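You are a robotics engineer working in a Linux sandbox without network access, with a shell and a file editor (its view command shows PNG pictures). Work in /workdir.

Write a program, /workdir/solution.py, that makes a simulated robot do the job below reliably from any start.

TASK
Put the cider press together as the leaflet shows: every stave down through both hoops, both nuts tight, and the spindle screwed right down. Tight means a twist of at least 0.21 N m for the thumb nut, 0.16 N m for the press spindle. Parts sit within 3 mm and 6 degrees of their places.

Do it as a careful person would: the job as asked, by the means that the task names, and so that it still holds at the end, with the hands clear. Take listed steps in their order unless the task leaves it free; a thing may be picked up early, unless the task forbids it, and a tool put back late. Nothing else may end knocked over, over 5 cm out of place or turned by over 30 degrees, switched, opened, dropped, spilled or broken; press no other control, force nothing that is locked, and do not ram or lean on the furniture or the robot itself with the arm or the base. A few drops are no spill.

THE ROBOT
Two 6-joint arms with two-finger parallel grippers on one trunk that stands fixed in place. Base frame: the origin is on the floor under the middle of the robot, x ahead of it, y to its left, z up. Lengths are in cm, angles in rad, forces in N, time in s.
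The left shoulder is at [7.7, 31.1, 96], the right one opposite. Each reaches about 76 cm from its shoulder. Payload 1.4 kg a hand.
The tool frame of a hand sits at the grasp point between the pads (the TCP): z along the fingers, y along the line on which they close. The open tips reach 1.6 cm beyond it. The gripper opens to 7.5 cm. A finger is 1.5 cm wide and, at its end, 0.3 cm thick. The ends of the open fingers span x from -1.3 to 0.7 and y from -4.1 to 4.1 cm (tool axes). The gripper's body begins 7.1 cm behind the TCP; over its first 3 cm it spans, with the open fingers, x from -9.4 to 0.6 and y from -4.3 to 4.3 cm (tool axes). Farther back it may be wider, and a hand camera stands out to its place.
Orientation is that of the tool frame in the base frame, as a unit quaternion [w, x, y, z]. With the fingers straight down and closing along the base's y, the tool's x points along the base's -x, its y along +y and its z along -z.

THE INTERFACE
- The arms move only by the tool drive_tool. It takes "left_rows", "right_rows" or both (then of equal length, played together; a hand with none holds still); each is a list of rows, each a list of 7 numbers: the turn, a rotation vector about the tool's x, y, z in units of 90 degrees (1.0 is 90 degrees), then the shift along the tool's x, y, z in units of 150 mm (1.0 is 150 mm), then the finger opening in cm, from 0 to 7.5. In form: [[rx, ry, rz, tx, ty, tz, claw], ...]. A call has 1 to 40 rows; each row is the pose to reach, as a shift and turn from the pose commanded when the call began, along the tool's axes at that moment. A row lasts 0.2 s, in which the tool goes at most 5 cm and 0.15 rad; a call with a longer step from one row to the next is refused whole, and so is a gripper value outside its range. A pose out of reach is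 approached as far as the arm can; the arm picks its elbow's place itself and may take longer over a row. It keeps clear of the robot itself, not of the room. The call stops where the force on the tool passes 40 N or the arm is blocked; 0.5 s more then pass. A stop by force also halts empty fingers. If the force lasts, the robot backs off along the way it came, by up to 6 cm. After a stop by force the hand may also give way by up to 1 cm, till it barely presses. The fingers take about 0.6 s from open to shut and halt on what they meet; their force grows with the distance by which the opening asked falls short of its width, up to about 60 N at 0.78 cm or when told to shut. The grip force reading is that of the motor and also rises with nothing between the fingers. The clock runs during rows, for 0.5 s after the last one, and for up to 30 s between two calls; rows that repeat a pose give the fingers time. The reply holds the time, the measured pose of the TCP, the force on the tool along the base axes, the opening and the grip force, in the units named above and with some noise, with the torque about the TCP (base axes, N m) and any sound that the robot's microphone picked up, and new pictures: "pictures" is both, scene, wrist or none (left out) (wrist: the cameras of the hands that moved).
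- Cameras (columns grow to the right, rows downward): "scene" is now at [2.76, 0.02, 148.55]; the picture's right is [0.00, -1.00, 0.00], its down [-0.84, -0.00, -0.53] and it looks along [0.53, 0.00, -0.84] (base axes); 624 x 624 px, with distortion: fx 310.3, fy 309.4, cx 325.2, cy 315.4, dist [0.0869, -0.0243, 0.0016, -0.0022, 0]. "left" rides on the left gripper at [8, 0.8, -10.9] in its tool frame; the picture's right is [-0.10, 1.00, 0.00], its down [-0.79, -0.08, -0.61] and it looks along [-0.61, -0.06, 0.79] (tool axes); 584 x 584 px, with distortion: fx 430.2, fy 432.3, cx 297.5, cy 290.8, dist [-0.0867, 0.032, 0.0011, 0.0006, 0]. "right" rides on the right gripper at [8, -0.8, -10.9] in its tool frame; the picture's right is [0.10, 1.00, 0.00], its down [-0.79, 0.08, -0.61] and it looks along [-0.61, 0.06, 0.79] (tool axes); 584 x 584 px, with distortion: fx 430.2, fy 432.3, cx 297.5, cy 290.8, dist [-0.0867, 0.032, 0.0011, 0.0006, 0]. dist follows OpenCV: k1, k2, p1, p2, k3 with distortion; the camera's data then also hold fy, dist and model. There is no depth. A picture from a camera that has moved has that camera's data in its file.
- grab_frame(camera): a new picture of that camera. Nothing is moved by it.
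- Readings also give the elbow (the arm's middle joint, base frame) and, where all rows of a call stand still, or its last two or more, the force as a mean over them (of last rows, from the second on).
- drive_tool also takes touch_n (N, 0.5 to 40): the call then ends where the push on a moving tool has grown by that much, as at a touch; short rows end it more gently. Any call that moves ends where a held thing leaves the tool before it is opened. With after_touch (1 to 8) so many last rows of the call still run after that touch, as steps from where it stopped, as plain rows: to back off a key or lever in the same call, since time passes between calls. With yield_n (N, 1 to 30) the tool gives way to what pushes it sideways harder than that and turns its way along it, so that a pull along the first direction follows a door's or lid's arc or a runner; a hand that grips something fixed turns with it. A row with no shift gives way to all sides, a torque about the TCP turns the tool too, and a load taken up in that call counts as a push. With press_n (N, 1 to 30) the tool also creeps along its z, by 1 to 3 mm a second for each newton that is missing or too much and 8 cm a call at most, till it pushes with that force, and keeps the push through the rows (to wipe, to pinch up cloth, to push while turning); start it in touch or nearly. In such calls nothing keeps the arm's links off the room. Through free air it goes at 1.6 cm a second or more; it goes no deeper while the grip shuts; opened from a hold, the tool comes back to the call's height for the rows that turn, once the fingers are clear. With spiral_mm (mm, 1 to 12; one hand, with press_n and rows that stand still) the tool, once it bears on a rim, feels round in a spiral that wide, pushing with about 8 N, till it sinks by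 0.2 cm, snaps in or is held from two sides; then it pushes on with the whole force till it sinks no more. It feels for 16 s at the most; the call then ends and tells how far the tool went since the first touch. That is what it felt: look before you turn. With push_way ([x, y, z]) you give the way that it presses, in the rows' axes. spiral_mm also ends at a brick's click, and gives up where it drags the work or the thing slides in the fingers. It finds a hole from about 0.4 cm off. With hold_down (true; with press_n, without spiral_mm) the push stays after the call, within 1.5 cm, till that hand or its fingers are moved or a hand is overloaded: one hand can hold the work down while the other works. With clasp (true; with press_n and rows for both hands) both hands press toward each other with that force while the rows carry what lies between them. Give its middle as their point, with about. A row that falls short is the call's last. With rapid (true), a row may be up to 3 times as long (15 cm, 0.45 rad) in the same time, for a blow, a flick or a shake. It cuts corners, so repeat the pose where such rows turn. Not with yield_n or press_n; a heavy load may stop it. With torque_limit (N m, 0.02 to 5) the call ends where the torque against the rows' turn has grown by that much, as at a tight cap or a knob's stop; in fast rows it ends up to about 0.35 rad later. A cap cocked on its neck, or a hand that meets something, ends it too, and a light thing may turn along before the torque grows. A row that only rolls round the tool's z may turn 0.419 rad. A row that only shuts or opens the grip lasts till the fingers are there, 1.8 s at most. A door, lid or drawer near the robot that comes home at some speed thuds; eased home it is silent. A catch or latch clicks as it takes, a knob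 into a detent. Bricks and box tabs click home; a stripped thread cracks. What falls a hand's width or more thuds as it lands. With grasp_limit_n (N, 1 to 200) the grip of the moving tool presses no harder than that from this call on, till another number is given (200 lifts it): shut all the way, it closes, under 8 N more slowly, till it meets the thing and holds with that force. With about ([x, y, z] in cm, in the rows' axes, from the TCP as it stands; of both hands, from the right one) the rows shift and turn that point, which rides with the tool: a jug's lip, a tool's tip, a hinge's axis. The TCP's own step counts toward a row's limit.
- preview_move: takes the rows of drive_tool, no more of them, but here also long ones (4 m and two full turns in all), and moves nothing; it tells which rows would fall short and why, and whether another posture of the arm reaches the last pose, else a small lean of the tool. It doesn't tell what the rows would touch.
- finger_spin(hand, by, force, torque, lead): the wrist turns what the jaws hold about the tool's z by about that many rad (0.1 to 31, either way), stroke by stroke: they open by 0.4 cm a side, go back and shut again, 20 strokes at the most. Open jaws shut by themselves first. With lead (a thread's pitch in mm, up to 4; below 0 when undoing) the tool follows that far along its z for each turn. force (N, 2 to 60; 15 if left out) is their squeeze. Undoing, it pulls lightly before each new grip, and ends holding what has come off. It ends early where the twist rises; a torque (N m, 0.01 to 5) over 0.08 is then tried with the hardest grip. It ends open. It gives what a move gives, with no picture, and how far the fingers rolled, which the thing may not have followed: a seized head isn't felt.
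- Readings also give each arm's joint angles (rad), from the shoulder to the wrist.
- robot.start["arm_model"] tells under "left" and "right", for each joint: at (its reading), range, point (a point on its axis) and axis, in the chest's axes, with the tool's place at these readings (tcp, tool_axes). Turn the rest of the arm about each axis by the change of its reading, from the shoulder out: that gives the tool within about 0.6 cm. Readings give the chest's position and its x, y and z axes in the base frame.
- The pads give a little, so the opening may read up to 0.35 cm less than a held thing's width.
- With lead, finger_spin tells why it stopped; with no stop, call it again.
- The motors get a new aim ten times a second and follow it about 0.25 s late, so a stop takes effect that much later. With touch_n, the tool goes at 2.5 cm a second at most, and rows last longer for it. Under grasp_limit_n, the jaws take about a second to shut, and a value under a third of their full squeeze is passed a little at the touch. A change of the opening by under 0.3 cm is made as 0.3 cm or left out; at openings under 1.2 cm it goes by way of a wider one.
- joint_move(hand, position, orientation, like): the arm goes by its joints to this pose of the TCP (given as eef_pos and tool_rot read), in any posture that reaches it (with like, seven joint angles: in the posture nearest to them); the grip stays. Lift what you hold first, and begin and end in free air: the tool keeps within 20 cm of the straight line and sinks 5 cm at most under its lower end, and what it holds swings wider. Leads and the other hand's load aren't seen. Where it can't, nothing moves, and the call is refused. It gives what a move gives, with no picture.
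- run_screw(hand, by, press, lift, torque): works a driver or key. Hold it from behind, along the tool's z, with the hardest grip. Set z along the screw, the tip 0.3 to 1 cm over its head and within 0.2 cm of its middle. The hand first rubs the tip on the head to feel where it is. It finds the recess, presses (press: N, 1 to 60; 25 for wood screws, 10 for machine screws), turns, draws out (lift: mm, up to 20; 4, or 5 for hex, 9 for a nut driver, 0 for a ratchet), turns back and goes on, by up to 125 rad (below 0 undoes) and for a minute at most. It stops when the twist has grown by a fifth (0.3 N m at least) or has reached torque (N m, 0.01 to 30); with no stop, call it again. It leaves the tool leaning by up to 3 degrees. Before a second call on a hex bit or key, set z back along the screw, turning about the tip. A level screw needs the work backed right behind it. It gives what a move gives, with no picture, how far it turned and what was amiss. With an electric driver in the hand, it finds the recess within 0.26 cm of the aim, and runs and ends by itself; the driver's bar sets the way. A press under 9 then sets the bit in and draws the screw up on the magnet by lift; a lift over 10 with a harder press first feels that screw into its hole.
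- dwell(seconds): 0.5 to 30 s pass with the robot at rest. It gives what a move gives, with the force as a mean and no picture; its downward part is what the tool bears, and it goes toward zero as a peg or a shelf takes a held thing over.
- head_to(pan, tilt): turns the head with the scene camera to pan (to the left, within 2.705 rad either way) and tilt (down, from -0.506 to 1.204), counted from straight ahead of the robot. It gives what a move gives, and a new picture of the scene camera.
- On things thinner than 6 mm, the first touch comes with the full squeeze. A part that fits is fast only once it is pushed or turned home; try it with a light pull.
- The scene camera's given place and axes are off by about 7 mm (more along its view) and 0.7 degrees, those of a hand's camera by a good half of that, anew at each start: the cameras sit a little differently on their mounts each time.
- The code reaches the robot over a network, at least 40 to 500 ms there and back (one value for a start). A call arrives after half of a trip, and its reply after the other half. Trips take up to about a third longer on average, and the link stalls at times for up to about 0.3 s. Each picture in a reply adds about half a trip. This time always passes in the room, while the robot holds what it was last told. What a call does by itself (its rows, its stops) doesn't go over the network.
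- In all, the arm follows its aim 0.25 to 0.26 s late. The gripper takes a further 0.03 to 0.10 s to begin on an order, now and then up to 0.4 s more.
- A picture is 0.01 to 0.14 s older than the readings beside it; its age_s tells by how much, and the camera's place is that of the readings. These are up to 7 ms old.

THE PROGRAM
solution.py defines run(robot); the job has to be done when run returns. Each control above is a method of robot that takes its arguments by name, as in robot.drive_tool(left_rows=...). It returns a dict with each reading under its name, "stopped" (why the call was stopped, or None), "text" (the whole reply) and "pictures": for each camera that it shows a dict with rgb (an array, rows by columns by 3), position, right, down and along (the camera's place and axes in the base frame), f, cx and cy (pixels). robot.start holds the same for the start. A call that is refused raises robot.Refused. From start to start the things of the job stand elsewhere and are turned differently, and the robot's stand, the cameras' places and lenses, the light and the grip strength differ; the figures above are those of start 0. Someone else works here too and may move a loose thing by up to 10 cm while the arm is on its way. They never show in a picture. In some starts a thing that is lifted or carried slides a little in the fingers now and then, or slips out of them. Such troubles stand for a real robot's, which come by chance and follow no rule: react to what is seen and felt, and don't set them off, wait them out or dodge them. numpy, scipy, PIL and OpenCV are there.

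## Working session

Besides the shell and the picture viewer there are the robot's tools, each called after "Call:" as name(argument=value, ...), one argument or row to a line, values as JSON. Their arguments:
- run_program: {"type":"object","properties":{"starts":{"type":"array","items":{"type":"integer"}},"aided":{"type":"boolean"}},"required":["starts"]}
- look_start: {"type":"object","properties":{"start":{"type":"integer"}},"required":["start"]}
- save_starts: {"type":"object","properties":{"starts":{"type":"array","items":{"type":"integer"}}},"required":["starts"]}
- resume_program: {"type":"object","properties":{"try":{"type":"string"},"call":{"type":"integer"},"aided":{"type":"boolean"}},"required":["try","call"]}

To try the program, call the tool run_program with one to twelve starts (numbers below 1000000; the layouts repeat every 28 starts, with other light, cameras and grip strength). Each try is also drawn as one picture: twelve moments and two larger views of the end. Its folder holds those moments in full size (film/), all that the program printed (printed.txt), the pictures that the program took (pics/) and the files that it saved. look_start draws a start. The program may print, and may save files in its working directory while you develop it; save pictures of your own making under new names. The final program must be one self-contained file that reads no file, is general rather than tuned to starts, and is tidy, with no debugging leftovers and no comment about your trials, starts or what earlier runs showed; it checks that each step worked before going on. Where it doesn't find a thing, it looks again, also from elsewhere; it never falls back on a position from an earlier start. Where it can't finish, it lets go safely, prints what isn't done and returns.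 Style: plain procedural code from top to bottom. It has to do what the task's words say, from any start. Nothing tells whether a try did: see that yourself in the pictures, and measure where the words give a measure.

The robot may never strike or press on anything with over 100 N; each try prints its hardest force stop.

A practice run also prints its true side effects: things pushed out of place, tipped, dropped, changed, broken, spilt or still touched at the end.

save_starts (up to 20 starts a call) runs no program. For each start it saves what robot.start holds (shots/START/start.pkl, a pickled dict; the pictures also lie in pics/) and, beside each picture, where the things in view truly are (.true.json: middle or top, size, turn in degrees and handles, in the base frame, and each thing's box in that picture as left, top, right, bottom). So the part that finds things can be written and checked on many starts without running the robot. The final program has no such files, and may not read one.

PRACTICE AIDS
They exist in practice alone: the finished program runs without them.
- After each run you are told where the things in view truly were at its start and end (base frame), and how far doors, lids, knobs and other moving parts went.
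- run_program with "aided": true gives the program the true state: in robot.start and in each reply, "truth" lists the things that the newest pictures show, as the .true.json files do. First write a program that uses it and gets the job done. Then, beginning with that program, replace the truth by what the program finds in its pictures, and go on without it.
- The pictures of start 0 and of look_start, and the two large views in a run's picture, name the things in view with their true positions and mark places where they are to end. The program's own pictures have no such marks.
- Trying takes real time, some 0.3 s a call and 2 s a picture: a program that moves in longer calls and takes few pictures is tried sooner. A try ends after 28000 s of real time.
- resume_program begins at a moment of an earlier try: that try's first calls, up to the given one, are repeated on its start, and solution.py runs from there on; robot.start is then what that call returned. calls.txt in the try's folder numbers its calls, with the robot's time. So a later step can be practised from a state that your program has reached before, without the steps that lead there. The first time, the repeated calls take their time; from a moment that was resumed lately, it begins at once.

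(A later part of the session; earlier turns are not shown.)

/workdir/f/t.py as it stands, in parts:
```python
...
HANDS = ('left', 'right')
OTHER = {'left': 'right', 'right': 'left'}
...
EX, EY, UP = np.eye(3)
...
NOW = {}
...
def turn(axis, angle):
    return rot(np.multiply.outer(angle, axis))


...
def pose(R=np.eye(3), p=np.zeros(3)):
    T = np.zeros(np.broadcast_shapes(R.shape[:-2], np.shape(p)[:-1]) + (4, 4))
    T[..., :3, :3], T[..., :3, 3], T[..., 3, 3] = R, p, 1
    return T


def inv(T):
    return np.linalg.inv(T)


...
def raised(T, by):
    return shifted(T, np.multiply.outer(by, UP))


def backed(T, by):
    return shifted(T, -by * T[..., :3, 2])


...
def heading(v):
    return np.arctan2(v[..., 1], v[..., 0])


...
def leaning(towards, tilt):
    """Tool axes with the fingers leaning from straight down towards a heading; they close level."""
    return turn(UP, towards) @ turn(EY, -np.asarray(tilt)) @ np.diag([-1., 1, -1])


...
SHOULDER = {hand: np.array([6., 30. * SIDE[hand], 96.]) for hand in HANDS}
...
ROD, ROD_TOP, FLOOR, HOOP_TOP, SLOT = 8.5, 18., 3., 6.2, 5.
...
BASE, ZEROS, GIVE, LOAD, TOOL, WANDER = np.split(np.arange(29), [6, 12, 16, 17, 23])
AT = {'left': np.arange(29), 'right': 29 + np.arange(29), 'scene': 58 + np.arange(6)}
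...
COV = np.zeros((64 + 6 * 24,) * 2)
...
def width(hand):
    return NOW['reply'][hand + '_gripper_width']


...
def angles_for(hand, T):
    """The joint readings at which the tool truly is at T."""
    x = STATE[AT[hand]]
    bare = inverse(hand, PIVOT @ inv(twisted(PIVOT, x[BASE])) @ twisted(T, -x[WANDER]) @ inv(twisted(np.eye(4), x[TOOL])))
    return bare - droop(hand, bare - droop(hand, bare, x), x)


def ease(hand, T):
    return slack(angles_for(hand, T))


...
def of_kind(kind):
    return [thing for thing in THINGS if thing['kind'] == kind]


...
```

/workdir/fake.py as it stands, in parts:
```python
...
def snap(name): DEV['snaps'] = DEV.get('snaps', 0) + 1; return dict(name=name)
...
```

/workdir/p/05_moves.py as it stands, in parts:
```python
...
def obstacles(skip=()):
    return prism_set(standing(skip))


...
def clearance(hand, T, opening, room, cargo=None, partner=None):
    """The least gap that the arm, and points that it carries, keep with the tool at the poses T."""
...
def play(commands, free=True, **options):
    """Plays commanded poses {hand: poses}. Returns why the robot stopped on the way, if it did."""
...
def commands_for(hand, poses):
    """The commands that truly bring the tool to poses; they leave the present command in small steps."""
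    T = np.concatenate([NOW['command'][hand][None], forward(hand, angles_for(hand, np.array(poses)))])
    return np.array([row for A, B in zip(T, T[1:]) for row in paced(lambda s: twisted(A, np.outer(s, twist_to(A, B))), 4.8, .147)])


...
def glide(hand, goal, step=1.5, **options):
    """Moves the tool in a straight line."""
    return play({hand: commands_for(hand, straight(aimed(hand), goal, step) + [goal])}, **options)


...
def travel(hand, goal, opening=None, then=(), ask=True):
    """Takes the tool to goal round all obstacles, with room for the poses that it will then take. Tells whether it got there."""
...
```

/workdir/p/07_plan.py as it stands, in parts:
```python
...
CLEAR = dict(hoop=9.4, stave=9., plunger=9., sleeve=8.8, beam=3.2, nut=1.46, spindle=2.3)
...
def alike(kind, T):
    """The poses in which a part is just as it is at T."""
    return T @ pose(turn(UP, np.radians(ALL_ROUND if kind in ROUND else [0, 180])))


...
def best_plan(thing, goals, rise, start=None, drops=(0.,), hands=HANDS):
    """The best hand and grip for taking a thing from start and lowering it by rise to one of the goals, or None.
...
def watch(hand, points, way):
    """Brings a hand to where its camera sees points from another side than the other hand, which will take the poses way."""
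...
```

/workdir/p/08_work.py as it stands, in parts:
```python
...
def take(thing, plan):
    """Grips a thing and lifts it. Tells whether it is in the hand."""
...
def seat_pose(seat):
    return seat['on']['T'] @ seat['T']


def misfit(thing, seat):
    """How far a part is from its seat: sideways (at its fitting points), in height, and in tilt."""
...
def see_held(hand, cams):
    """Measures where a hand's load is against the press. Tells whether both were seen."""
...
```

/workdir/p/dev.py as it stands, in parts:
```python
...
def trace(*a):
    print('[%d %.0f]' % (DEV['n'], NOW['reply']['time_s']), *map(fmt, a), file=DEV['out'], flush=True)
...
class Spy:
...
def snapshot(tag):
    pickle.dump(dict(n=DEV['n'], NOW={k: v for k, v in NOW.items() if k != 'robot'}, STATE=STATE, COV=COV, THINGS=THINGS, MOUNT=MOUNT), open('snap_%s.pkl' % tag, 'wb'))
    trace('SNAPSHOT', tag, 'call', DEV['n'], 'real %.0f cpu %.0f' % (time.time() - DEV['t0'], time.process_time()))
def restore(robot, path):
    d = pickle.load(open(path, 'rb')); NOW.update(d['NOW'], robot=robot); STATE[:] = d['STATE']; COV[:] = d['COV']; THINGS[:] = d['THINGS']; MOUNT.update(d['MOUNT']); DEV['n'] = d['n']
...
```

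```bash
cd /workdir; cat p/08_work.py p/dev.py p/x1.py fake.py mk.sh; tail -5 runs/009_start22/calls.txt; ls runs/009_start22
```

```text
# ---------------------------------------------------------------- taking and fitting parts

def press():
    return with_riders(of_kind('pan')[0])


def relook(cams, thing, company=()):
    """Looks at a standing thing again, allowing for ever more that it may have moved. Tells whether it is there."""
    base = thing
    while base['on']:
        base = base['on']
    group = [thing] + [other for other in with_riders(base) + list(company) if other is not thing]
    for shift, angle, least in ((.08, .005, .36), (.8, .1, .36)):
        before = COV.copy()
        doubt(base, spread(shift, angle, 0, 0))
        if see(cams, group, least):
            return True
        COV[:] = before
    return False


def set_load(hand, mass):
    at = AT[hand][LOAD]
    COV[at], COV[:, at] = 0, 0
    STATE[at], COV[at, at] = mass, (mass / 2) ** 2


def take(thing, plan):
    """Grips a thing and lifts it. Tells whether it is in the hand."""
    hand, grip = plan['hand'], plan['grip']
    planned = thing['T']
    if not travel(hand, backed(planned @ grip, APPROACH), plan['across'] + JAW_GAP, then=[planned @ grip]):
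        return False
    if not relook([snap(hand)], thing):
        thing['lost'] = True
        return False
    moved = twist_to(planned, thing['T'])
    if norm(moved[:3]) > .6 or norm(moved[3:]) > .1:
        return False
    goal = thing['T'] @ grip
    stopped = play({hand: commands_for(hand, straight(aimed(hand), backed(goal, 2.5)) + straight(backed(goal, 2.5), goal, .7) + [goal])})
    trace('at grip', thing['kind'], twist_to(goal, tool(hand)), NOW['reply'][hand + '_wrist_force'])
    if not stopped:
        set_jaws(hand, 0.)
    trace('width', width(hand), plan['across'], NOW['reply'][hand + '_grip_force'])
    if stopped or abs(width(hand) + .1 - plan['across']) > .45:
        set_jaws(hand, plan['across'] + JAW_GAP)
        glide(hand, backed(aimed(hand), APPROACH))
        return False
    lift, off = lift_for(thing), twist_to(np.eye(4), inv(tool(hand)) @ goal) * [1, 0, 1, 0, 1, 0]
    settle_thing(thing, twisted(np.eye(4), off) @ inv(grip), spread(.12, .025))
    thing.update(hand=hand, seat=None)
    set_load(hand, MASS[thing['kind']])
    glide(hand, raised(aimed(hand), lift), 1.)
    return holds(hand, plan)


def holds(hand, plan):
    """Tells whether the hand still has its load; one that is gone counts as lost."""
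    if width(hand) > plan['across'] - .6:
        return True
    thing = held(hand)
    settle_thing(thing, where(thing), spread(1., .1))
    thing.update(hand=None, lost=True)
    set_load(hand, 0.)
    return False


def let_go(hand, T, cov, on=None):
    """Opens the hand, believing its load to come to rest at T, and draws back."""
    thing, opening = held(hand), width(hand) + .8
    set_jaws(hand, opening)
    settle_thing(thing, T, cov, on)
    thing['hand'] = None
    set_load(hand, 0.)
    withdraw(hand)


def withdraw(hand):
    """Takes the open fingers away from what is between them."""
    start, room = aimed(hand), obstacles()
    ways = np.array([backed(start, 4.5), raised(backed(start, 2.5), 2.5), raised(start, 4.5), backed(start, 3.)])
    steps = np.array([twisted(start, np.outer([.2, .4, .7, 1], twist_to(start, T))) for T in ways])
    gap = clearance(hand, steps, width(hand), room, partner=as_partner(OTHER[hand]))
    worth = np.minimum(gap.min(1), .25) * 4 + .2 * np.minimum(gap[:, -1], 1.5) - 9 * (ease(hand, ways) < .02)
    glide(hand, ways[worth.argmax()], 1.)


def seat_pose(seat):
    return seat['on']['T'] @ seat['T']


def misfit(thing, seat):
    """How far a part is from its seat: sideways (at its fitting points), in height, and in tilt."""
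    D = inv(seat_pose(seat)) @ where(thing)
    points = np.array([[-ROD, 0, 0], [ROD, 0, 0]]) if thing['kind'] in ('hoop', 'beam') else np.zeros((1, 3))
    D = D @ TURNED_OVER[thing['kind']] if D[2, 2] < 0 and thing['kind'] in TURNED_OVER else D
    there = carried(D, points)
    return norm(there[:, None, :2] - points[:, :2]).min(1).max(), there[:, 2].max(), np.arccos(min(D[2, 2], 1))


def see_held(hand, cams):
    """Measures where a hand's load is against the press. Tells whether both were seen."""
    thing, pan = held(hand), of_kind('pan')[0]
    for slip, angle, shift in ((.08, .015, .03), (.6, .15, .5)):
        before = COV.copy()
        doubt(thing, np.diag([slip, .03, slip, angle / 3, angle, angle / 3]) ** 2)
        doubt(pan, spread(shift, shift / 10, 0, 0))
        if see(cams, [thing] + press(), .33):
            return True
        COV[:] = before
    return False


def fit_in(thing, plan, seat):
    """Lowers a held part to its seat, checking by sight that it goes in. Tells whether it is there, still held."""
    hand, kind = plan['hand'], thing['kind']
    way_round = inv(seat_pose(seat)) @ plan['goal']

    def above(height):
        return raised(seat_pose(seat) @ way_round, height) @ inv(thing['T'])

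    way = above(np.array([ENTRY[kind] + 1, CLEAR[kind] + 1.5, ENTRY[kind] / 2, plan['drop']]))
    if not travel(hand, way[1], then=way) or not holds(hand, plan):
        return False
    mouths = [[-ROD, 0, 0], [ROD, 0, 0]] if kind in ('hoop', 'beam') else [[0, 0, 0]]
    marks = carried(raised(seat_pose(seat), ENTRY[kind] + 5.6 * (kind == 'hoop')), mouths)
    eyes = [hand] + [OTHER[hand]] * watch(OTHER[hand], (marks[:, None] + np.r_[np.eye(3), -np.eye(3)]).reshape(-1, 3), way)
    if not see_held(hand, [snap(eye) for eye in eyes]):
        return False
    for _ in range(5):
        glide(hand, above(ENTRY[kind] + .7), 1.)
        if not holds(hand, plan) or not see_held(hand, [snap(eye) for eye in eyes]):
            return False
        trace('over', kind, misfit(thing, seat))
        glide(hand, above(ENTRY[kind] + .35), .2)
        trace('near', kind, misfit(thing, seat))
        stopped = glide(hand, above(ENTRY[kind] - 1.), .15)
        trace('felt', kind, misfit(thing, seat), NOW['reply'][hand + '_wrist_force'])
        COV[AT[hand][WANDER], AT[hand][WANDER]] += np.repeat([.2, .006], 3) ** 2
        seen = see_held(hand, [snap(eye) for eye in eyes])
        trace('in', kind, misfit(thing, seat), seen)
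        if seen and not stopped and misfit(thing, seat)[1] < ENTRY[kind] - .55:
            stopped = glide(hand, above(plan['drop'] + .1), .5)
            trace('down', kind, misfit(thing, seat), NOW['reply'][hand + '_wrist_force'])
            return not stopped and holds(hand, plan)
        glide(hand, raised(aimed(hand), 1.7), .5)
        fade(hand, 0.)
    return False


import pickle, time, os, sys
np.set_printoptions(precision=2, suppress=True, linewidth=200, formatter={'float': lambda x: '%.2f' % x})
DEV = dict(n=0, t0=time.time(), truth={}, pics=[], save=True, out=open('out.txt', 'a'))
NAMES = {'press pan': 'pan', 'hoop frame': 'hoop', 'stave': 'stave', 'wooden plunger': 'plunger', 'crossbeam': 'beam', 'spacer sleeve': 'sleeve', 'thumb nut': 'nut', 'press spindle': 'spindle'}
MIDDLE = dict(pan=[0, -1.4, 9], hoop=[0, 0, 3.1], stave=[0, 0, 4.5], plunger=[0, 0, 5.25], beam=[0, 0, 1.15], sleeve=[0, 0, 2.8], nut=[0, 0, .8], spindle=[0, 0, 4.05])
def fmt(a):
    if isinstance(a, (float, np.floating)): return '%.2f' % a
    if isinstance(a, (tuple, list)): return '(' + ' '.join(fmt(x) for x in a) + ')'
    return str(a)
def trace(*a):
    print('[%d %.0f]' % (DEV['n'], NOW['reply']['time_s']), *map(fmt, a), file=DEV['out'], flush=True)
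def trace_play(commands, reply, stopped, options):
    if stopped: trace('STOP', list(commands), stopped[:150], [reply[h + '_wrist_force'] for h in commands])
def trace_match(cams, edges, w, shift): DEV['match'] = cams, edges, w, shift
def overlay(cam, edge, w, shift):
    im = cv2.resize(cam['rgb'][..., ::-1].astype(np.uint8), None, fx=2, fy=2, interpolation=cv2.INTER_CUBIC)
    for p, wi in zip((edge['uv'] + edge['n'] * shift[:, None] + .5) * 2 - .5, w):
        cv2.circle(im, (int(p[0] * 16), int(p[1] * 16)), 18, (255, 80, 0) if wi > .25 else (0, 255, 255), -1, cv2.LINE_AA, 4)
    return im if cam['name'] == 'scene' else im[::-1, ::-1]
def trace_see(cams, group, points, worth, u):
    DEV['fits'] = DEV.get('fits', 0) + 1
    trace('  see%d' % DEV['fits'], '+'.join(c['name'][0] for c in cams), ' '.join('%s:%d/%.2f' % (t['kind'][:3], n, w) for t, n, w in zip(group, points, worth) if n or t is group[0]), '|u|=%.1f' % norm(u))
    if DEV['save'] and points.sum():
        _, edges, w, shift = DEV['match']; cut = np.cumsum([len(e['uv']) for e in edges])[:-1]
        os.makedirs('o', exist_ok=True)
        cv2.imwrite('o/%03d.jpg' % DEV['fits'], np.hstack([overlay(*a) for a in zip(cams, edges, np.split(w, cut), np.split(shift, cut))]), [cv2.IMWRITE_JPEG_QUALITY, 80])
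def truth_of(thing):
    c = carried(where(thing), [MIDDLE.get(thing['kind'], [0, 0, 0])])[0]
    cand = [t for t in DEV.get('last_truth', []) if NAMES.get(t['name']) == thing['kind']]
    if cand:
        t = min(cand, key=lambda t: norm(np.array(t['centre']) - c)); return np.array(t['centre']) - c, t.get('tilt')
def trace_belief(group):
    t = truth_of(group[0])
    if t and group[0]['kind'] != 'pan':
        p = truth_of(of_kind('pan')[0]); trace('    truth-belief', group[0]['kind'], t[0], 'tilt', t[1], 'pan', p and p[0])
class Spy:
    def __init__(self, robot): self.robot, self.start, self.Refused = robot, robot.start, robot.Refused; DEV['last_truth'] = robot.start.get('truth', [])
    def __getattr__(self, name):
        def call(**k):
            DEV['n'] += 1; r = getattr(self.robot, name)(**k)
            if r.get('truth'): DEV['last_truth'] = r['truth']
            extra = {a: b for a, b in r.items() if 'sound' in a or 'heard' in a or 'micro' in a}
            if extra: trace('SOUND', extra)
            for a in r:
                if a not in DEV.setdefault('keys', set(self.start)): DEV['keys'].add(a); trace('newkey', a, str(r[a])[:80])
            return r
        return call
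def snapshot(tag):
    pickle.dump(dict(n=DEV['n'], NOW={k: v for k, v in NOW.items() if k != 'robot'}, STATE=STATE, COV=COV, THINGS=THINGS, MOUNT=MOUNT), open('snap_%s.pkl' % tag, 'wb'))
    trace('SNAPSHOT', tag, 'call', DEV['n'], 'real %.0f cpu %.0f' % (time.time() - DEV['t0'], time.process_time()))
def restore(robot, path):
    d = pickle.load(open(path, 'rb')); NOW.update(d['NOW'], robot=robot); STATE[:] = d['STATE']; COV[:] = d['COV']; THINGS[:] = d['THINGS']; MOUNT.update(d['MOUNT']); DEV['n'] = d['n']
def trace_arms():
    for h in HANDS:
        x = STATE[AT[h]]; d = np.degrees
        trace(h, 'base', x[:3], d(x[3:6]), 'zeros', d(x[ZEROS]), 'give', d(x[GIVE]), 'tool', x[TOOL][:3], d(x[TOOL][3:]), 'mount', MOUNT[h][:3, 3])
def run(robot):
    robot = Spy(robot); begin(robot)
    def P(x, y, yaw, z=74): return pose(turn(UP, np.radians(yaw)), [x, y, z])
    B = pickle.load(open('/workdir/ba_state.pkl', 'rb'))[0]
    for k, T in B:
        if k == 'stave':
            t = new_thing(k, T, 0 * np.eye(6)); settle_thing(t, T, spread(.06, .01, .02), of_kind('rack')[0])
        else: new_thing(k, T, spread(.3, .02, 0, 0) if k != 'spindle' else spread(.3, .1, .1))
    for h in HANDS:
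        start, cams = MOUNT[h], []
        for kind, far in dict(left=(('rack', 34), ('pan', 34), ('beam', 28)), right=(('hoop', 32), ('plunger', 30), ('pan', 34)))[h]:
            t = of_kind(kind)[0]; p = t['T'][:3, 3] + 3 * UP
            poses = lookouts(h, p, [far]); poses = poses[ease(h, poses) > .1]
            poses = poses[clearance(h, poses, 7.5, obstacles()) > 2.9]
            T = poses[RANDOM.integers(len(poses))]
            trace('travel', travel(h, T, 7.5))
            cam = snap(h); cams.append(cam); fit_mount(cams, start)
            see([cam], with_riders(t)); see([cam], others_than(with_riders(t)))
    trace_arms(); snapshot('cal')
    pan, hoop, beam = (of_kind(k)[0] for k in ('pan', 'hoop', 'beam'))
    def S(on, x, y, z, a=0.): return dict(on=on, T=pose(turn(UP, a), [x, y, z]))
    jobs = [(hoop, S(pan, 0, 0, FLOOR))]
    jobs += [(of_kind('stave')[i], S(hoop, SLOT * np.cos(a), SLOT * np.sin(a), 0, a + np.pi / 2)) for i, a in ((0, 0), (1, np.pi / 5), (2, 2 * np.pi / 5))]
    jobs += [(of_kind('plunger')[0], S(hoop, 0, 0, 0))]
    jobs += [(t, S(pan, x, 0, 9.2)) for t, x in zip(of_kind('sleeve'), (-ROD, ROD))] + [(beam, S(pan, 0, 0, 14.8))]
    for n, (t, seat) in enumerate(jobs):
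        k = t['kind']
        for attempt in range(2):
            plan = best_plan(t, alike(k, seat_pose(seat)), CLEAR[k], drops=(0, .6, 1.2, 1.8) if k == 'stave' else (0.,))
            trace('PLAN', k, plan and (plan['hand'], plan['worth'], plan['across'], plan['drop'], np.degrees(np.arccos(-plan['grip'][2, 2]))))
            if plan and take(t, plan): break
        else: continue
        ok = fit_in(t, plan, seat); trace('FIT', k, ok)
        if not ok: break
        let_go(plan['hand'], plan['goal'] if 0 else seat_pose(seat) @ inv(seat_pose(seat)) @ pose(plan['goal'][:3, :3], seat_pose(seat)[:3, 3]), spread(.08, .01, .1), seat['on'])
        trace('after', relook([snap(h) for h in HANDS], t), misfit(t, seat)); snapshot(str(n))
    trace_arms()
# kinematic stand-in for the robot: no pictures, perfect tracking
class Refused(Exception): pass
class Fake:
    Refused = Refused
    def __init__(self, k):
        self.start = pickle.load(open(f'/workdir/shots/{k}/start.pkl', 'rb')); self.r = dict(self.start); self.t = 0
        self.T = {h: pose(Rotation.from_quat(np.roll(self.start[h + '_tool_rot'], -1)).as_matrix(), self.start[h + '_eef_pos']) for h in HANDS}
        self.across = {}
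    def drive_tool(self, **k):
        r = dict(self.r); r['stopped'] = None
        for h in HANDS:
            rows = np.array(k.get(h + '_rows', []))
            if not len(rows): continue
            assert len(rows) <= 40
            D = np.concatenate([np.eye(4)[None], pose(rot(rows[:, :3] * np.pi / 2), rows[:, 3:6] * 15)])
            assert norm(np.diff(D[:, :3, 3], axis=0)).max() <= 5 and norm(rotvec(D[1:, :3, :3] @ np.swapaxes(D[:-1, :3, :3], 1, 2))).max() <= .15
            T = self.T[h] @ D; s = slack(inverse(h, T[1:])).min()
            if s < -.02: trace('FAKE out of reach', h, s)
            self.T[h] = T[-1]; r[h + '_eef_pos'] = T[-1, :3, 3]; r[h + '_tool_rot'] = np.roll(Rotation.from_matrix(T[-1, :3, :3]).as_quat(), 1)
            r[h + '_gripper_width'] = rows[-1, 6] if rows[-1, 6] > 0 else DEV.get('across', 0) - .1; n = len(rows)
        self.t += .2 * n + .7; r['time_s'] = self.t; self.r = r; return r
    def grab_frame(self, camera): self.t += .3; return self.start
    def head_to(self, **k): return dict(self.r, pictures=self.start['pictures'])
def see(cams, group, least=.3):
    for t in group: t['worth'] = .6
    return True
def fit_mount(*a): pass
def snap(name): DEV['snaps'] = DEV.get('snaps', 0) + 1; return dict(name=name)
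_take = take
def take(thing, plan): DEV['across'] = plan['across']; return _take(thing, plan)
#!/bin/bash
# mk.sh files... : practice build
cd /workdir; cat p/0*.py p/dev.py "$@" > solution.py; python -c "import ast;ast.parse(open('solution.py').read())"; python -m pyflakes solution.py 2>/dev/null | head
178 324.1 s drive_tool
179 325.8 s drive_tool
180 328.0 s drive_tool
181 328.1 s grab_frame
182 328.4 s grab_frame
calls.txt
film
film.png
o
out.txt
pics
printed.txt
snap_0.pkl
snap_1.pkl
snap_2.pkl
snap_3.pkl
snap_4.pkl
snap_5.pkl
snap_6.pkl
snap_7.pkl
snap_cal.pkl
solution.py
```

View /workdir/runs/009_start22/film.png

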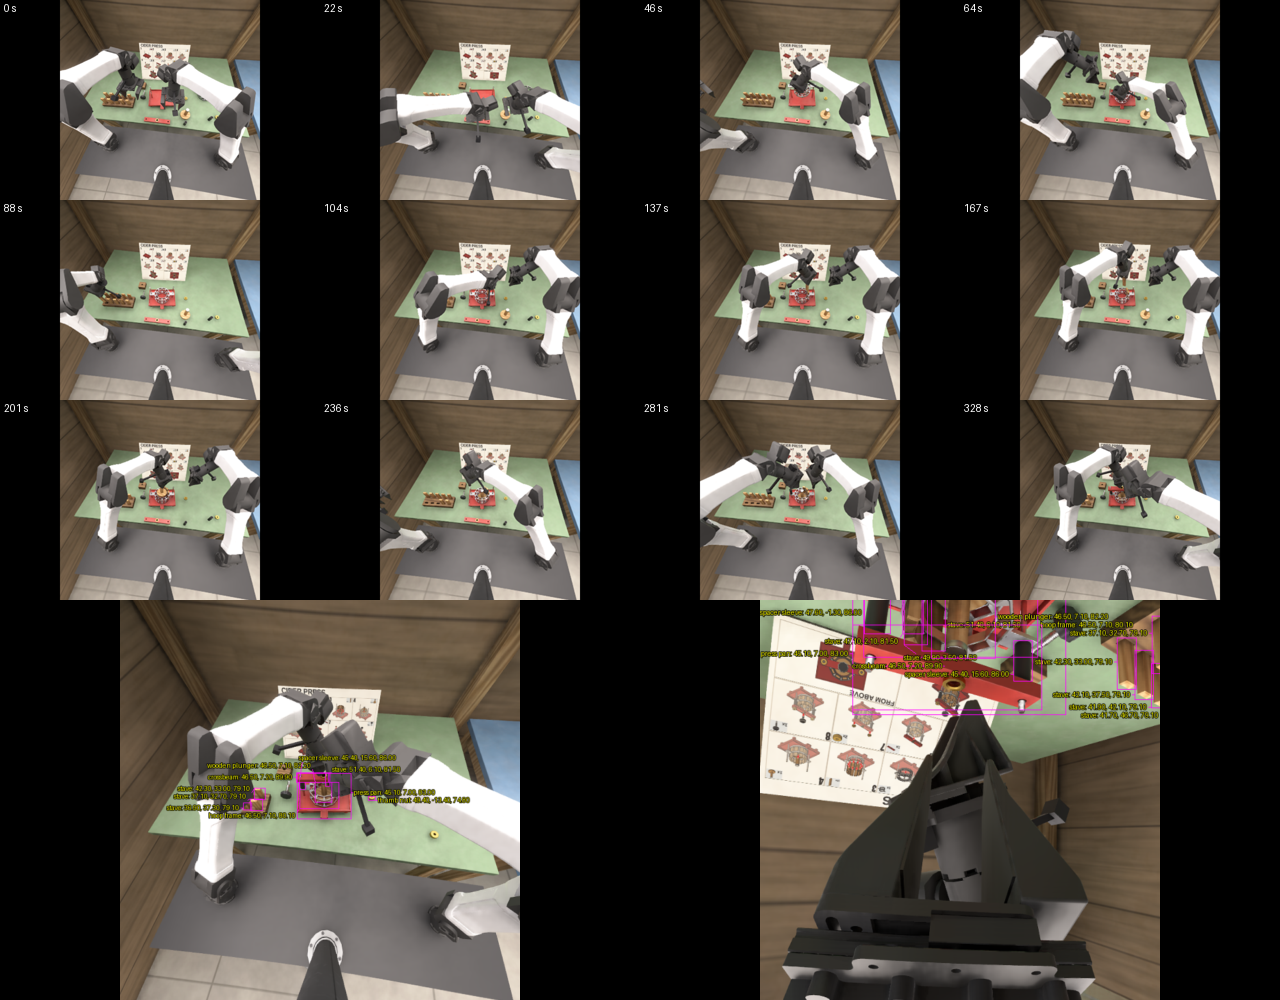

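```bash
cd /workdir; tail -60 runs/009_start22/out.txt; cat shots/22/pics/*scene.true.json | head -50
```

```text
[127 240]   see39 r+l sle:87/0.62 pan:305/0.61 hoo:755/0.46 plu:75/0.56 sta:46/0.50 sta:19/0.49 sta:49/0.43 |u|=2.1
[127 240]     truth-belief sleeve [-0.01 -0.08 0.01] tilt 0 pan [0.03 0.02 -0.00]
[130 242]   see40 r+l sle:87/0.63 pan:312/0.61 hoo:756/0.46 plu:75/0.57 sta:46/0.49 sta:18/0.47 sta:49/0.45 |u|=2.1
[130 242]     truth-belief sleeve [-0.03 -0.07 -0.17] tilt 1 pan [0.05 0.01 -0.00]
[130 242] over sleeve (0.10 9.27 0.01)
[131 244] near sleeve (0.08 9.01 0.00)
[132 247] felt sleeve (0.11 7.84 0.00) (1.30 0.30 1.00)
[134 247]   see41 r+l sle:90/0.60 pan:289/0.63 hoo:762/0.45 plu:75/0.56 sta:46/0.47 sta:18/0.46 sta:49/0.47 |u|=0.7
[134 247]     truth-belief sleeve [0.02 -0.04 -0.09] tilt 2 pan [0.04 0.01 -0.00]
[134 247] in sleeve (0.07 7.89 0.00) True
[135 252] down sleeve (0.07 0.40 0.00) (-0.80 -0.40 -0.20)
[135 252] FIT sleeve True
[139 256]   see42 l+r sle:140/0.62 pan:313/0.60 hoo:1138/0.49 plu:199/0.37 sta:23/0.45 sta:42/0.29 |u|=2.9
[139 256]     truth-belief sleeve [-0.09 0.00 -0.04] tilt 0 pan [-0.04 0.07 -0.00]
[139 256] after True (0.08 0.04 0.00)
[139 256] SNAPSHOT 5 call 139 real 300 cpu 21
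[139 256] PLAN sleeve (right 0.92 1.96 0.00 22.50)
[141 261]   see43 r sle:64/0.71 |u|=0.4
[141 261]     truth-belief sleeve [0.11 0.03 0.00] tilt 0 pan [-0.04 0.07 -0.00]
[142 264] at grip sleeve [0.10 0.05 0.00 0.00 -0.01 0.00] (-0.10 0.00 1.40)
[143 266] width 1.84 1.96 55.20
[148 274]   see44 r+l sle:108/0.68 pan:373/0.57 hoo:1128/0.55 plu:100/0.48 sta:122/0.50 sta:94/0.47 sta:92/0.49 sle:52/0.69 |u|=2.5
[148 274]     truth-belief sleeve [-0.05 0.13 -0.08] tilt 0 pan [-0.04 0.10 -0.00]
[151 276]   see45 r+l sle:106/0.65 pan:354/0.62 hoo:1248/0.55 plu:95/0.49 sta:129/0.50 sta:95/0.49 sta:90/0.51 sle:52/0.68 |u|=2.3
[151 276]     truth-belief sleeve [-0.04 0.03 -0.04] tilt 0 pan [-0.01 0.07 -0.00]
[151 276] over sleeve (0.12 9.44 0.01)
[152 278] near sleeve (0.09 9.05 0.00)
[153 281] felt sleeve (0.09 7.75 0.00) (2.10 2.20 0.70)
[155 281]   see46 r+l sle:107/0.65 pan:329/0.57 hoo:1355/0.52 plu:96/0.45 sta:136/0.49 sta:93/0.46 sta:86/0.53 sle:53/0.67 |u|=1.0
[155 281]     truth-belief sleeve [0.00 0.07 -0.11] tilt 0 pan [-0.00 0.07 -0.00]
[155 281] in sleeve (0.05 7.71 0.00) True
[156 286] down sleeve (0.06 0.20 0.00) (0.90 0.40 1.30)
[156 286] FIT sleeve True
[160 290]   see47 l+r sle:121/0.63 pan:454/0.56 hoo:1341/0.55 plu:134/0.50 sta:129/0.50 sta:74/0.48 sta:47/0.57 sle:68/0.72 |u|=1.5
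[160 290]     truth-belief sleeve [-0.04 0.03 -0.05] tilt 0 pan [-0.01 0.09 -0.00]
[160 290] after True (0.06 0.05 0.00)
[160 290] SNAPSHOT 6 call 160 real 344 cpu 24
[160 290] PLAN beam (left 0.90 3.20 0.00 22.50)
[162 294]   see48 l bea:259/0.80 |u|=1.2
[162 294]     truth-belief beam [0.16 0.03 -0.05] tilt 0 pan [-0.02 0.08 -0.00]
[163 297] at grip beam [0.08 -0.08 0.12 -0.00 -0.00 -0.00] (0.30 0.70 0.60)
[164 298] width 3.20 3.20 54.70
[170 314]   see49 l+r bea:545/0.69 pan:288/0.62 hoo:675/0.46 plu:76/0.49 sta:41/0.43 sta:108/0.51 sta:145/0.50 sle:42/0.53 sle:36/0.56 |u|=2.6
[170 314]     truth-belief beam [-0.00 -0.05 -0.07] tilt 1 pan [-0.00 0.04 -0.00]
[173 316]   see50 l+r bea:544/0.69 pan:286/0.67 hoo:723/0.46 plu:78/0.47 sta:41/0.43 sta:109/0.54 sta:148/0.50 sle:42/0.53 sle:36/0.56 |u|=1.5
[173 316]     truth-belief beam [0.02 -0.05 -0.06] tilt 1 pan [-0.01 0.03 -0.00]
[173 316] over beam (0.27 3.90 0.01)
[174 318] near beam (0.16 3.55 0.01)
[175 321] felt beam (0.12 2.16 0.01) (0.60 -1.00 -2.10)
[177 321]   see51 l+r bea:543/0.69 pan:337/0.65 hoo:844/0.49 plu:77/0.47 sta:41/0.43 sta:103/0.53 sta:147/0.48 sle:42/0.52 sle:36/0.59 |u|=1.2
[177 321]     truth-belief beam [0.01 -0.01 -0.06] tilt 1 pan [-0.03 0.03 -0.00]
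[177 321] in beam (0.09 2.18 0.01) True
[178 324] down beam (0.07 0.11 0.00) (3.80 -1.00 1.00)
[178 324] FIT beam True
[182 328]   see52 l+r bea:518/0.72 pan:442/0.63 hoo:1096/0.50 plu:72/0.49 sta:41/0.40 sta:78/0.54 sta:108/0.47 sle:19/0.69 sle:10/0.77 |u|=1.7
[182 328]     truth-belief beam [-0.02 0.00 -0.14] tilt 0 pan [-0.04 0.01 -0.00]
[182 328] after True (0.04 0.09 0.00)
[182 328] SNAPSHOT 7 call 182 real 402 cpu 27
[182 328] left base [0.69 -0.15 0.43] [-0.02 -0.83 0.14] zeros [-0.14 0.23 0.07 1.06 -0.03 4.69] give [0.04 -0.01 0.30 0.80] tool [0.04 0.03 -0.06] [-0.15 -0.07 0.00] mount [8.01 1.22 -11.11]
[182 328] right base [0.88 -0.09 0.57] [-0.14 -0.99 0.12] zeros [-0.81 0.34 0.30 1.30 -2.27 -3.31] give [0.03 0.05 0.30 1.06] tool [0.03 0.02 -0.06] [-0.08 -0.20 -0.03] mount [7.75 -0.54 -10.92]
{"time_s": 0.0, "things": [{"name": "press pan", "centre": [45.1, 7.0, 83.0], "size": [22.0, 18.8, 18.0], "yaw": -83.0, "tilt": 0, "foot_top_z": [74.0, 92.0], "box": [276, 270, 355, 341]}, {"name": "hoop frame", "centre": [55.4, -29.9, 77.1], "size": [19.6, 12.6, 6.2], "yaw": -100.0, "tilt": 0, "foot_top_z": [74.0, 80.2], "box": [428, 293, 460, 315]}, {"name": "stave", "centre": [36.3, 51.1, 79.1], "size": [2.3, 1.2, 9.0], "yaw": -88.0, "tilt": 0, "foot_top_z": [74.6, 83.6], "box": [125, 305, 151, 323]}, {"name": "stave", "centre": [36.5, 46.5, 79.1], "size": [2.3, 1.2, 9.0], "yaw": -88.0, "tilt": 0, "foot_top_z": [74.6, 83.6], "box": [145, 306, 168, 324]}, {"name": "stave", "centre": [36.7, 41.9, 79.1], "size": [2.3, 1.2, 9.0], "yaw": -88.0, "tilt": 0, "foot_top_z": [74.6, 83.6], "box": [168, 314, 187, 325]}, {"name": "stave", "centre": [36.9, 37.3, 79.1], "size": [2.3, 1.2, 9.0], "yaw": -88.0, "tilt": 0, "foot_top_z": [74.6, 83.6], "box": [184, 308, 205, 327]}, {"name":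 "stave", "centre": [37.1, 32.7, 79.1], "size": [2.3, 1.2, 9.0], "yaw": -88.0, "tilt": 0, "foot_top_z": [74.6, 83.6], "box": [203, 310, 222, 328]}, {"name": "stave", "centre": [41.5, 51.3, 79.1], "size": [2.3, 1.2, 9.0], "yaw": -88.0, "tilt": 0, "foot_top_z": [74.6, 83.6], "box": [134, 287, 158, 306]}, {"name": "stave", "centre": [41.7, 46.7, 79.1], "size": [2.3, 1.2, 9.0], "yaw": -88.0, "tilt": 0, "foot_top_z": [74.6, 83.6], "box": [153, 288, 169, 300]}, {"name": "stave", "centre": [41.9, 42.1, 79.1], "size": [2.3, 1.2, 9.0], "yaw": -88.0, "tilt": 0, "foot_top_z": [74.6, 83.6], "box": [172, 290, 192, 308]}, {"name": "stave", "centre": [42.1, 37.5, 79.1], "size": [2.3, 1.2, 9.0], "yaw": -88.0, "tilt": 0, "foot_top_z": [74.6, 83.6], "box": [191, 294, 210, 309]}, {"name": "stave", "centre": [42.3, 33.0, 79.1], "size": [2.3, 1.2, 9.0], "yaw": -88.0, "tilt": 0, "foot_top_z": [74.6, 83.6], "box": [209, 293, 226, 311]}, {"name": "wooden plunger", "centre": [34.1, -13.1, 79.2], "size": [7.8, 7.8, 10.5], "yaw": -85.0, "tilt": 0, "foot_top_z": [74.0, 84.5], "box": [375, 337, 406, 374]}, {"name": "crossbeam", "centre": [26.5, 8.4, 75.1], "size": [20.0, 3.2, 2.3], "yaw": 90.0, "tilt": 0, "foot_top_z": [74.0, 76.3], "box": [261, 365, 344, 389]}, {"name": "spacer sleeve", "centre": [32.6, -31.6, 76.8], "size": [2.0, 1.9, 5.6], "yaw": -50.0, "tilt": 0, "foot_top_z": [74.0, 79.6], "box": [460, 361, 478, 378]}, {"name": "spacer sleeve", "centre": [26.5, -12.8, 76.8], "size": [2.0, 1.9, 5.6], "yaw": 81.0, "tilt": 0, "foot_top_z": [74.0, 79.6], "box": [384, 377, 397, 392]}]}
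```

```bash
cd /workdir; cat > p/x2.py <<'EOF'
def sweeps(hand, centre, tilt, across, room, heights):
    a = heading(centre - SHOULDER[hand]) + np.radians(np.arange(-180, 181, 5))
    T = raised(backed(pose(leaning(a, tilt), centre), 1.), np.array(heights)[:, None])
    good = ease(hand, T).min(0) > .06
    good[good] = clearance(hand, T[:, good], across + 1., room).min(0, initial=9) > .15
    good[1:] &= np.abs(np.diff(angles_for(hand, T[0]), axis=0)).max(1) < .3
    edges = np.flatnonzero(np.diff(np.r_[0, good, 0])).reshape(-1, 2)
    if not len(edges): return 0., 0.
    i, j = edges[np.diff(edges).argmax()]
    return a[j - 1], a[i]

def run(robot):
    robot = Spy(robot); restore(robot, '/workdir/runs/009_start22/snap_7.pkl')
    pan, beam = of_kind('pan')[0], of_kind('beam')[0]
    t = of_kind('nut')[0]
    for n in of_kind('nut'): trace('nut', n['T'][:3, 3])
    seat = dict(on=pan, T=pose(p=[ROD, 0, 16.54]))
    c = seat_pose(seat)[:3, 3] + 1.08 * UP
    for hand in HANDS:
        for x in (-ROD, ROD):
            cc = (pan['T'] @ [x, 0, 16.54 + 1.08, 1])[:3]
            trace(hand, cc, [int(np.degrees(np.subtract(*sweeps(hand, cc, np.radians(tl), 3., obstacles([t]), [0, 1.5])))) for tl in range(0, 61, 5)])
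    plan = best_plan(t, alike('nut', seat_pose(seat)), CLEAR['nut'])
    hand = plan['hand']; tilt = np.arccos(-plan['grip'][2, 2])
    trace('PLAN', hand, plan['worth'], np.degrees(tilt))
    assert take(t, plan)
    a0, a1 = sweeps(hand, c, tilt, 3., obstacles([t]), [0, 1.5, 3])
    trace('range', np.degrees(a0), np.degrees(a1))
    def above(h, a):
        G = t['T'] if t['hand'] else inv(plan['grip'])
        want = leaning(a, tilt) @ G[:3, :3]
        R = turn(UP, heading(want[..., 0]))
        return raised(pose(R, seat_pose(seat)[:3, 3]), h) @ inv(G)
    way = np.array([above(3, a0), above(1.5, a0), above(1.5, (a0 + a1) / 2), above(1.5, a1)])
    trace('travel', travel(hand, way[0], then=way))
    marks = seat_pose(seat)[None, :3, 3] + 1.46 * UP
    eyes = [hand] + [OTHER[hand]] * watch(OTHER[hand], (marks[:, None] + np.r_[np.eye(3), -np.eye(3)]).reshape(-1, 3), way)
    def state(tag):
        r = NOW['reply']; trace(tag, misfit(t, seat), 'F', r[hand + '_wrist_force'], 'M', r[hand + '_ft_torque'], 'w', width(hand), r['stopped'])
    def look(tag):
        ok = see_held(hand, [snap(e) for e in eyes]); state(tag + str(ok))
    look('hover')
    glide(hand, above(2.1, a0), 1.); look('over')
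    glide(hand, above(1.75, a0), .2); state('near')
    snapshot('near')
    glide(hand, above(1.0, a0), .15, free=False); state('felt')
    COV[AT[hand][WANDER], AT[hand][WANDER]] += np.repeat([.1, .004], 3) ** 2
    look('felt')
    snapshot('felt')
    aa = np.linspace(a0, a1, 5)
    for p, q in zip(aa, aa[1:]):
        play({hand: commands_for(hand, [above(1.0, a) for a in np.linspace(p, q, 8)[1:]])}, free=False, torque_limit=.3); state('turn')
    COV[AT[hand][WANDER], AT[hand][WANDER]] += np.repeat([.1, .004], 3) ** 2
    look('turned')
    snapshot('turned')
    print(NOW['reply']['text'])
EOF
./mk.sh p/x2.py
```

```text
(no output)
```

Call:
resume_program(
  try="009_start22",
  call=182,
  aided=true,
)

```text
start 22: the program crashed; ended at 333 s after 2 calls; force stops 0; side effects: none; picture: runs/010_start22/film.png
truly, at the start (base frame, cm): press pan middle [45.1, 7.0, 83.0], turned -83.0 degrees; hoop frame middle [55.4, -29.9, 77.1], turned -100.0 degrees; stave middle [36.3, 51.1, 79.1], turned -88.0 degrees; stave middle [36.5, 46.5, 79.1], turned -88.0 degrees; stave middle [36.7, 41.9, 79.1], turned -88.0 degrees; stave middle [36.9, 37.3, 79.1], turned -88.0 degrees; stave middle [37.1, 32.7, 79.1], turned -88.0 degrees; stave middle [41.5, 51.3, 79.1], turned -88.0 degrees; stave middle [41.7, 46.7, 79.1], turned -88.0 degrees; stave middle [41.9, 42.1, 79.1], turned -88.0 degrees; stave middle [42.1, 37.5, 79.1], turned -88.0 degrees; stave middle [42.3, 33.0, 79.1], turned -88.0 degrees; wooden plunger middle [34.1, -13.1, 79.2], turned -85.0 degrees; crossbeam middle [26.5, 8.4, 75.1], turned 90.0 degrees; spacer sleeve middle [32.6, -31.6, 76.8], turned -50.0 degrees; spacer sleeve middle [26.5, -12.8, 76.8],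 turned 81.0 degrees
truly, at the end (base frame, cm): press pan middle [45.1, 7.0, 83.0], turned -83.0 degrees; hoop frame middle [46.5, 7.1, 80.1], turned -83.0 degrees; stave middle [47.1, 2.1, 81.5], turned -173.0 degrees; stave middle [49.9, 3.5, 81.5], turned -137.0 degrees; stave middle [51.4, 6.1, 81.5], turned -99.0 degrees; stave middle [36.9, 37.3, 79.1], turned -88.0 degrees; stave middle [37.1, 32.7, 79.1], turned -88.0 degrees; stave middle [41.7, 46.7, 79.1], turned -88.0 degrees; stave middle [41.9, 42.1, 79.1], turned -88.0 degrees; stave middle [42.1, 37.5, 79.1], turned -88.0 degrees; stave middle [42.3, 33.0, 79.1], turned -88.0 degrees; wooden plunger middle [46.5, 7.1, 82.2], turned -109.0 degrees; crossbeam middle [46.5, 7.2, 89.9], turned 97.0 degrees; spacer sleeve middle [45.4, 15.6, 86.0], turned -43.0 degrees; spacer sleeve middle [47.6, -1.3, 86.0], turned 42.0 degrees; thumb nut middle [49.4, -13.4, 74.8], turned 51.0 degrees
Traceback (most recent call last):
  File "solution.py", line 1316, in run
    assert take(t, plan)
           ~~~~^^^^^^^^^
AssertionError
```

```bash
cd /workdir; cat runs/010_start22/out.txt; ls runs/010_start22/o
```

```text
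[182 328] nut [35.01 -37.61 74.00]
[182 328] nut [49.40 -13.43 74.00]
[182 328] left [45.43 15.60 91.62] (235 230 230 220 210 195 190 180 180 170 170 160 160)
[182 328] left [47.63 -1.26 91.62] (0 0 0 0 70 110 130 135 140 140 104 105 100)
[182 328] right [45.43 15.60 91.62] (0 0 0 0 0 0 0 0 59 80 79 80 80)
[182 328] right [47.63 -1.26 91.62] (0 0 0 20 115 130 140 145 150 150 150 145 145)
[182 328] PLAN right 0.77 30.00
[183 328] newkey right joints allow a turn about the tool's z of [1.571, -2.618]
[184 333]   see1 r nut:104/0.00 |u|=0.0
[184 333]   see2 r nut:104/0.00 |u|=0.0
001.jpg
002.jpg
```

View /workdir/runs/010_start22/o/002.jpg

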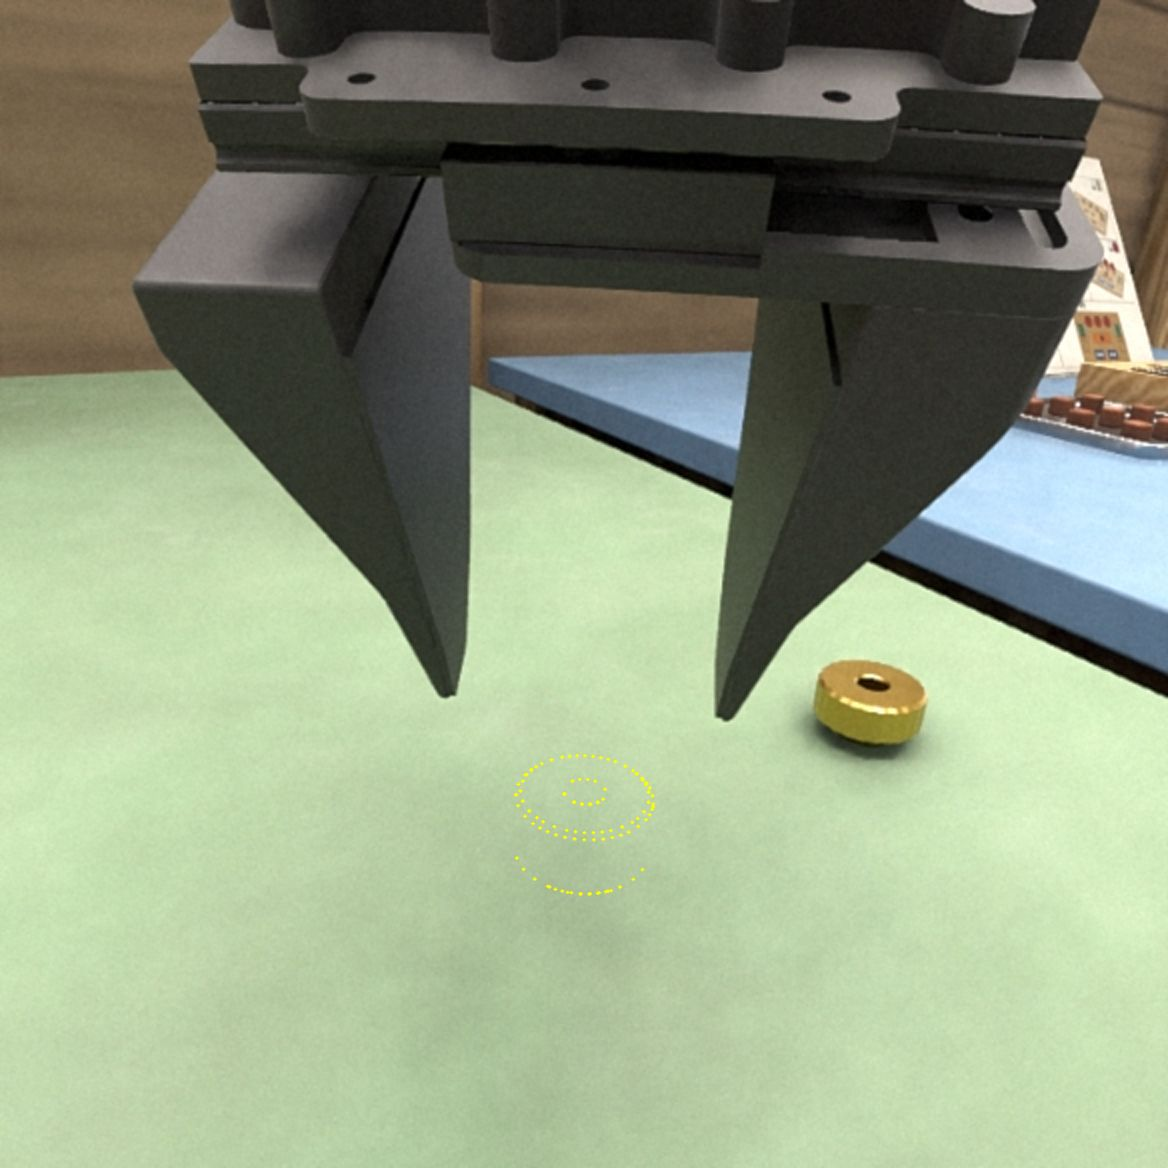

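```bash
cd /workdir; ls runs/010_start22/pics; cat crop.py; python crop.py v/a.png 1 8 $(ls runs/010_start22/pics/*right.png | tail -1):390:310:90:90
```

```text
216_right.json
216_right.png
219_right.json
219_right.png
import sys, numpy as np, cv2
# usage: crop.py out ncol scale file:x0:y0:w:h ...  (coordinates in the upright picture)
out=sys.argv[1]; nc=int(sys.argv[2]); sc=float(sys.argv[3]); tiles=[]
for a in sys.argv[4:]:
    f,*b=a.split(':'); x,y,w,h=map(int,b)
    im=cv2.imread(f)
    if ('left' in f or 'right' in f) and '/pics/' in f: im=im[::-1,::-1]
    im=cv2.resize(im[y:y+h,x:x+w],None,fx=sc,fy=sc,interpolation=cv2.INTER_CUBIC); tiles.append(im)
H=max(t.shape[0] for t in tiles); W=max(t.shape[1] for t in tiles)
tiles=[np.pad(t,((0,H-t.shape[0]),(0,W-t.shape[1]),(0,0))) for t in tiles]
while len(tiles)%nc: tiles.append(tiles[0]*0)
cv2.imwrite(out,np.vstack([np.hstack(tiles[k:k+nc]) for k in range(0,len(tiles),nc)]))
```

View /workdir/v/a.png

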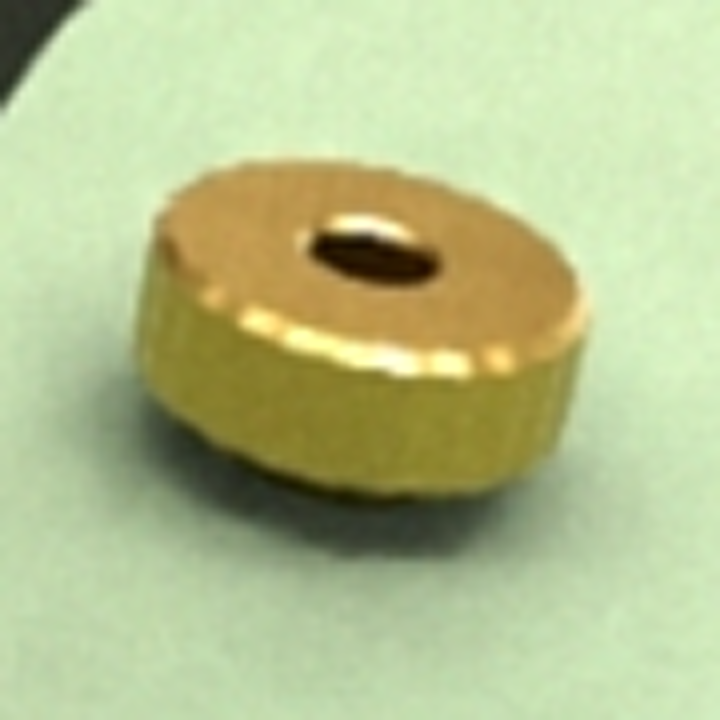

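```bash
cd /workdir; sed -i "s/t = of_kind('nut')\[0\]/t = of_kind('nut')[1]/" p/x2.py; ./mk.sh p/x2.py
```

```text
(no output)
```

Call:
resume_program(
  try="009_start22",
  call=182,
  aided=true,
)

```text
start 22: the program crashed; ended at 334 s after 2 calls; force stops 0; side effects: none; picture: runs/011_start22/film.png
truly, at the start (base frame, cm): press pan middle [45.1, 7.0, 83.0], turned -83.0 degrees; hoop frame middle [55.4, -29.9, 77.1], turned -100.0 degrees; stave middle [36.3, 51.1, 79.1], turned -88.0 degrees; stave middle [36.5, 46.5, 79.1], turned -88.0 degrees; stave middle [36.7, 41.9, 79.1], turned -88.0 degrees; stave middle [36.9, 37.3, 79.1], turned -88.0 degrees; stave middle [37.1, 32.7, 79.1], turned -88.0 degrees; stave middle [41.5, 51.3, 79.1], turned -88.0 degrees; stave middle [41.7, 46.7, 79.1], turned -88.0 degrees; stave middle [41.9, 42.1, 79.1], turned -88.0 degrees; stave middle [42.1, 37.5, 79.1], turned -88.0 degrees; stave middle [42.3, 33.0, 79.1], turned -88.0 degrees; wooden plunger middle [34.1, -13.1, 79.2], turned -85.0 degrees; crossbeam middle [26.5, 8.4, 75.1], turned 90.0 degrees; spacer sleeve middle [32.6, -31.6, 76.8], turned -50.0 degrees; spacer sleeve middle [26.5, -12.8, 76.8], turned 81.0 degrees
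truly, at the end (base frame, cm): press pan middle [45.1, 7.0, 83.0], turned -83.0 degrees; hoop frame middle [46.5, 7.1, 80.1], turned -83.0 degrees; stave middle [47.1, 2.1, 81.5], turned -173.0 degrees; stave middle [49.9, 3.5, 81.5], turned -137.0 degrees; stave middle [51.4, 6.1, 81.5], turned -99.0 degrees; stave middle [36.9, 37.3, 79.1], turned -88.0 degrees; stave middle [37.1, 32.7, 79.1], turned -88.0 degrees; stave middle [42.1, 37.5, 79.1], turned -88.0 degrees; stave middle [42.3, 33.0, 79.1], turned -88.0 degrees; wooden plunger middle [46.5, 7.1, 82.2], turned -109.0 degrees; crossbeam middle [46.5, 7.2, 89.9], turned 97.0 degrees; spacer sleeve middle [45.4, 15.6, 86.0], turned -43.0 degrees; spacer sleeve middle [47.6, -1.3, 86.0], turned 42.0 degrees; thumb nut middle [50.0, -20.3, 74.8], turned 52.0 degrees; press spindle middle [48.3, 23.7, 76.3], turned -88.0 degrees; spindle holder middle [58.0, 27.0, 75.7], turned -90.0 degrees
Traceback (most recent call last):
  File "solution.py", line 1316, in run
    assert take(t, plan)
           ~~~~^^^^^^^^^
AssertionError
```

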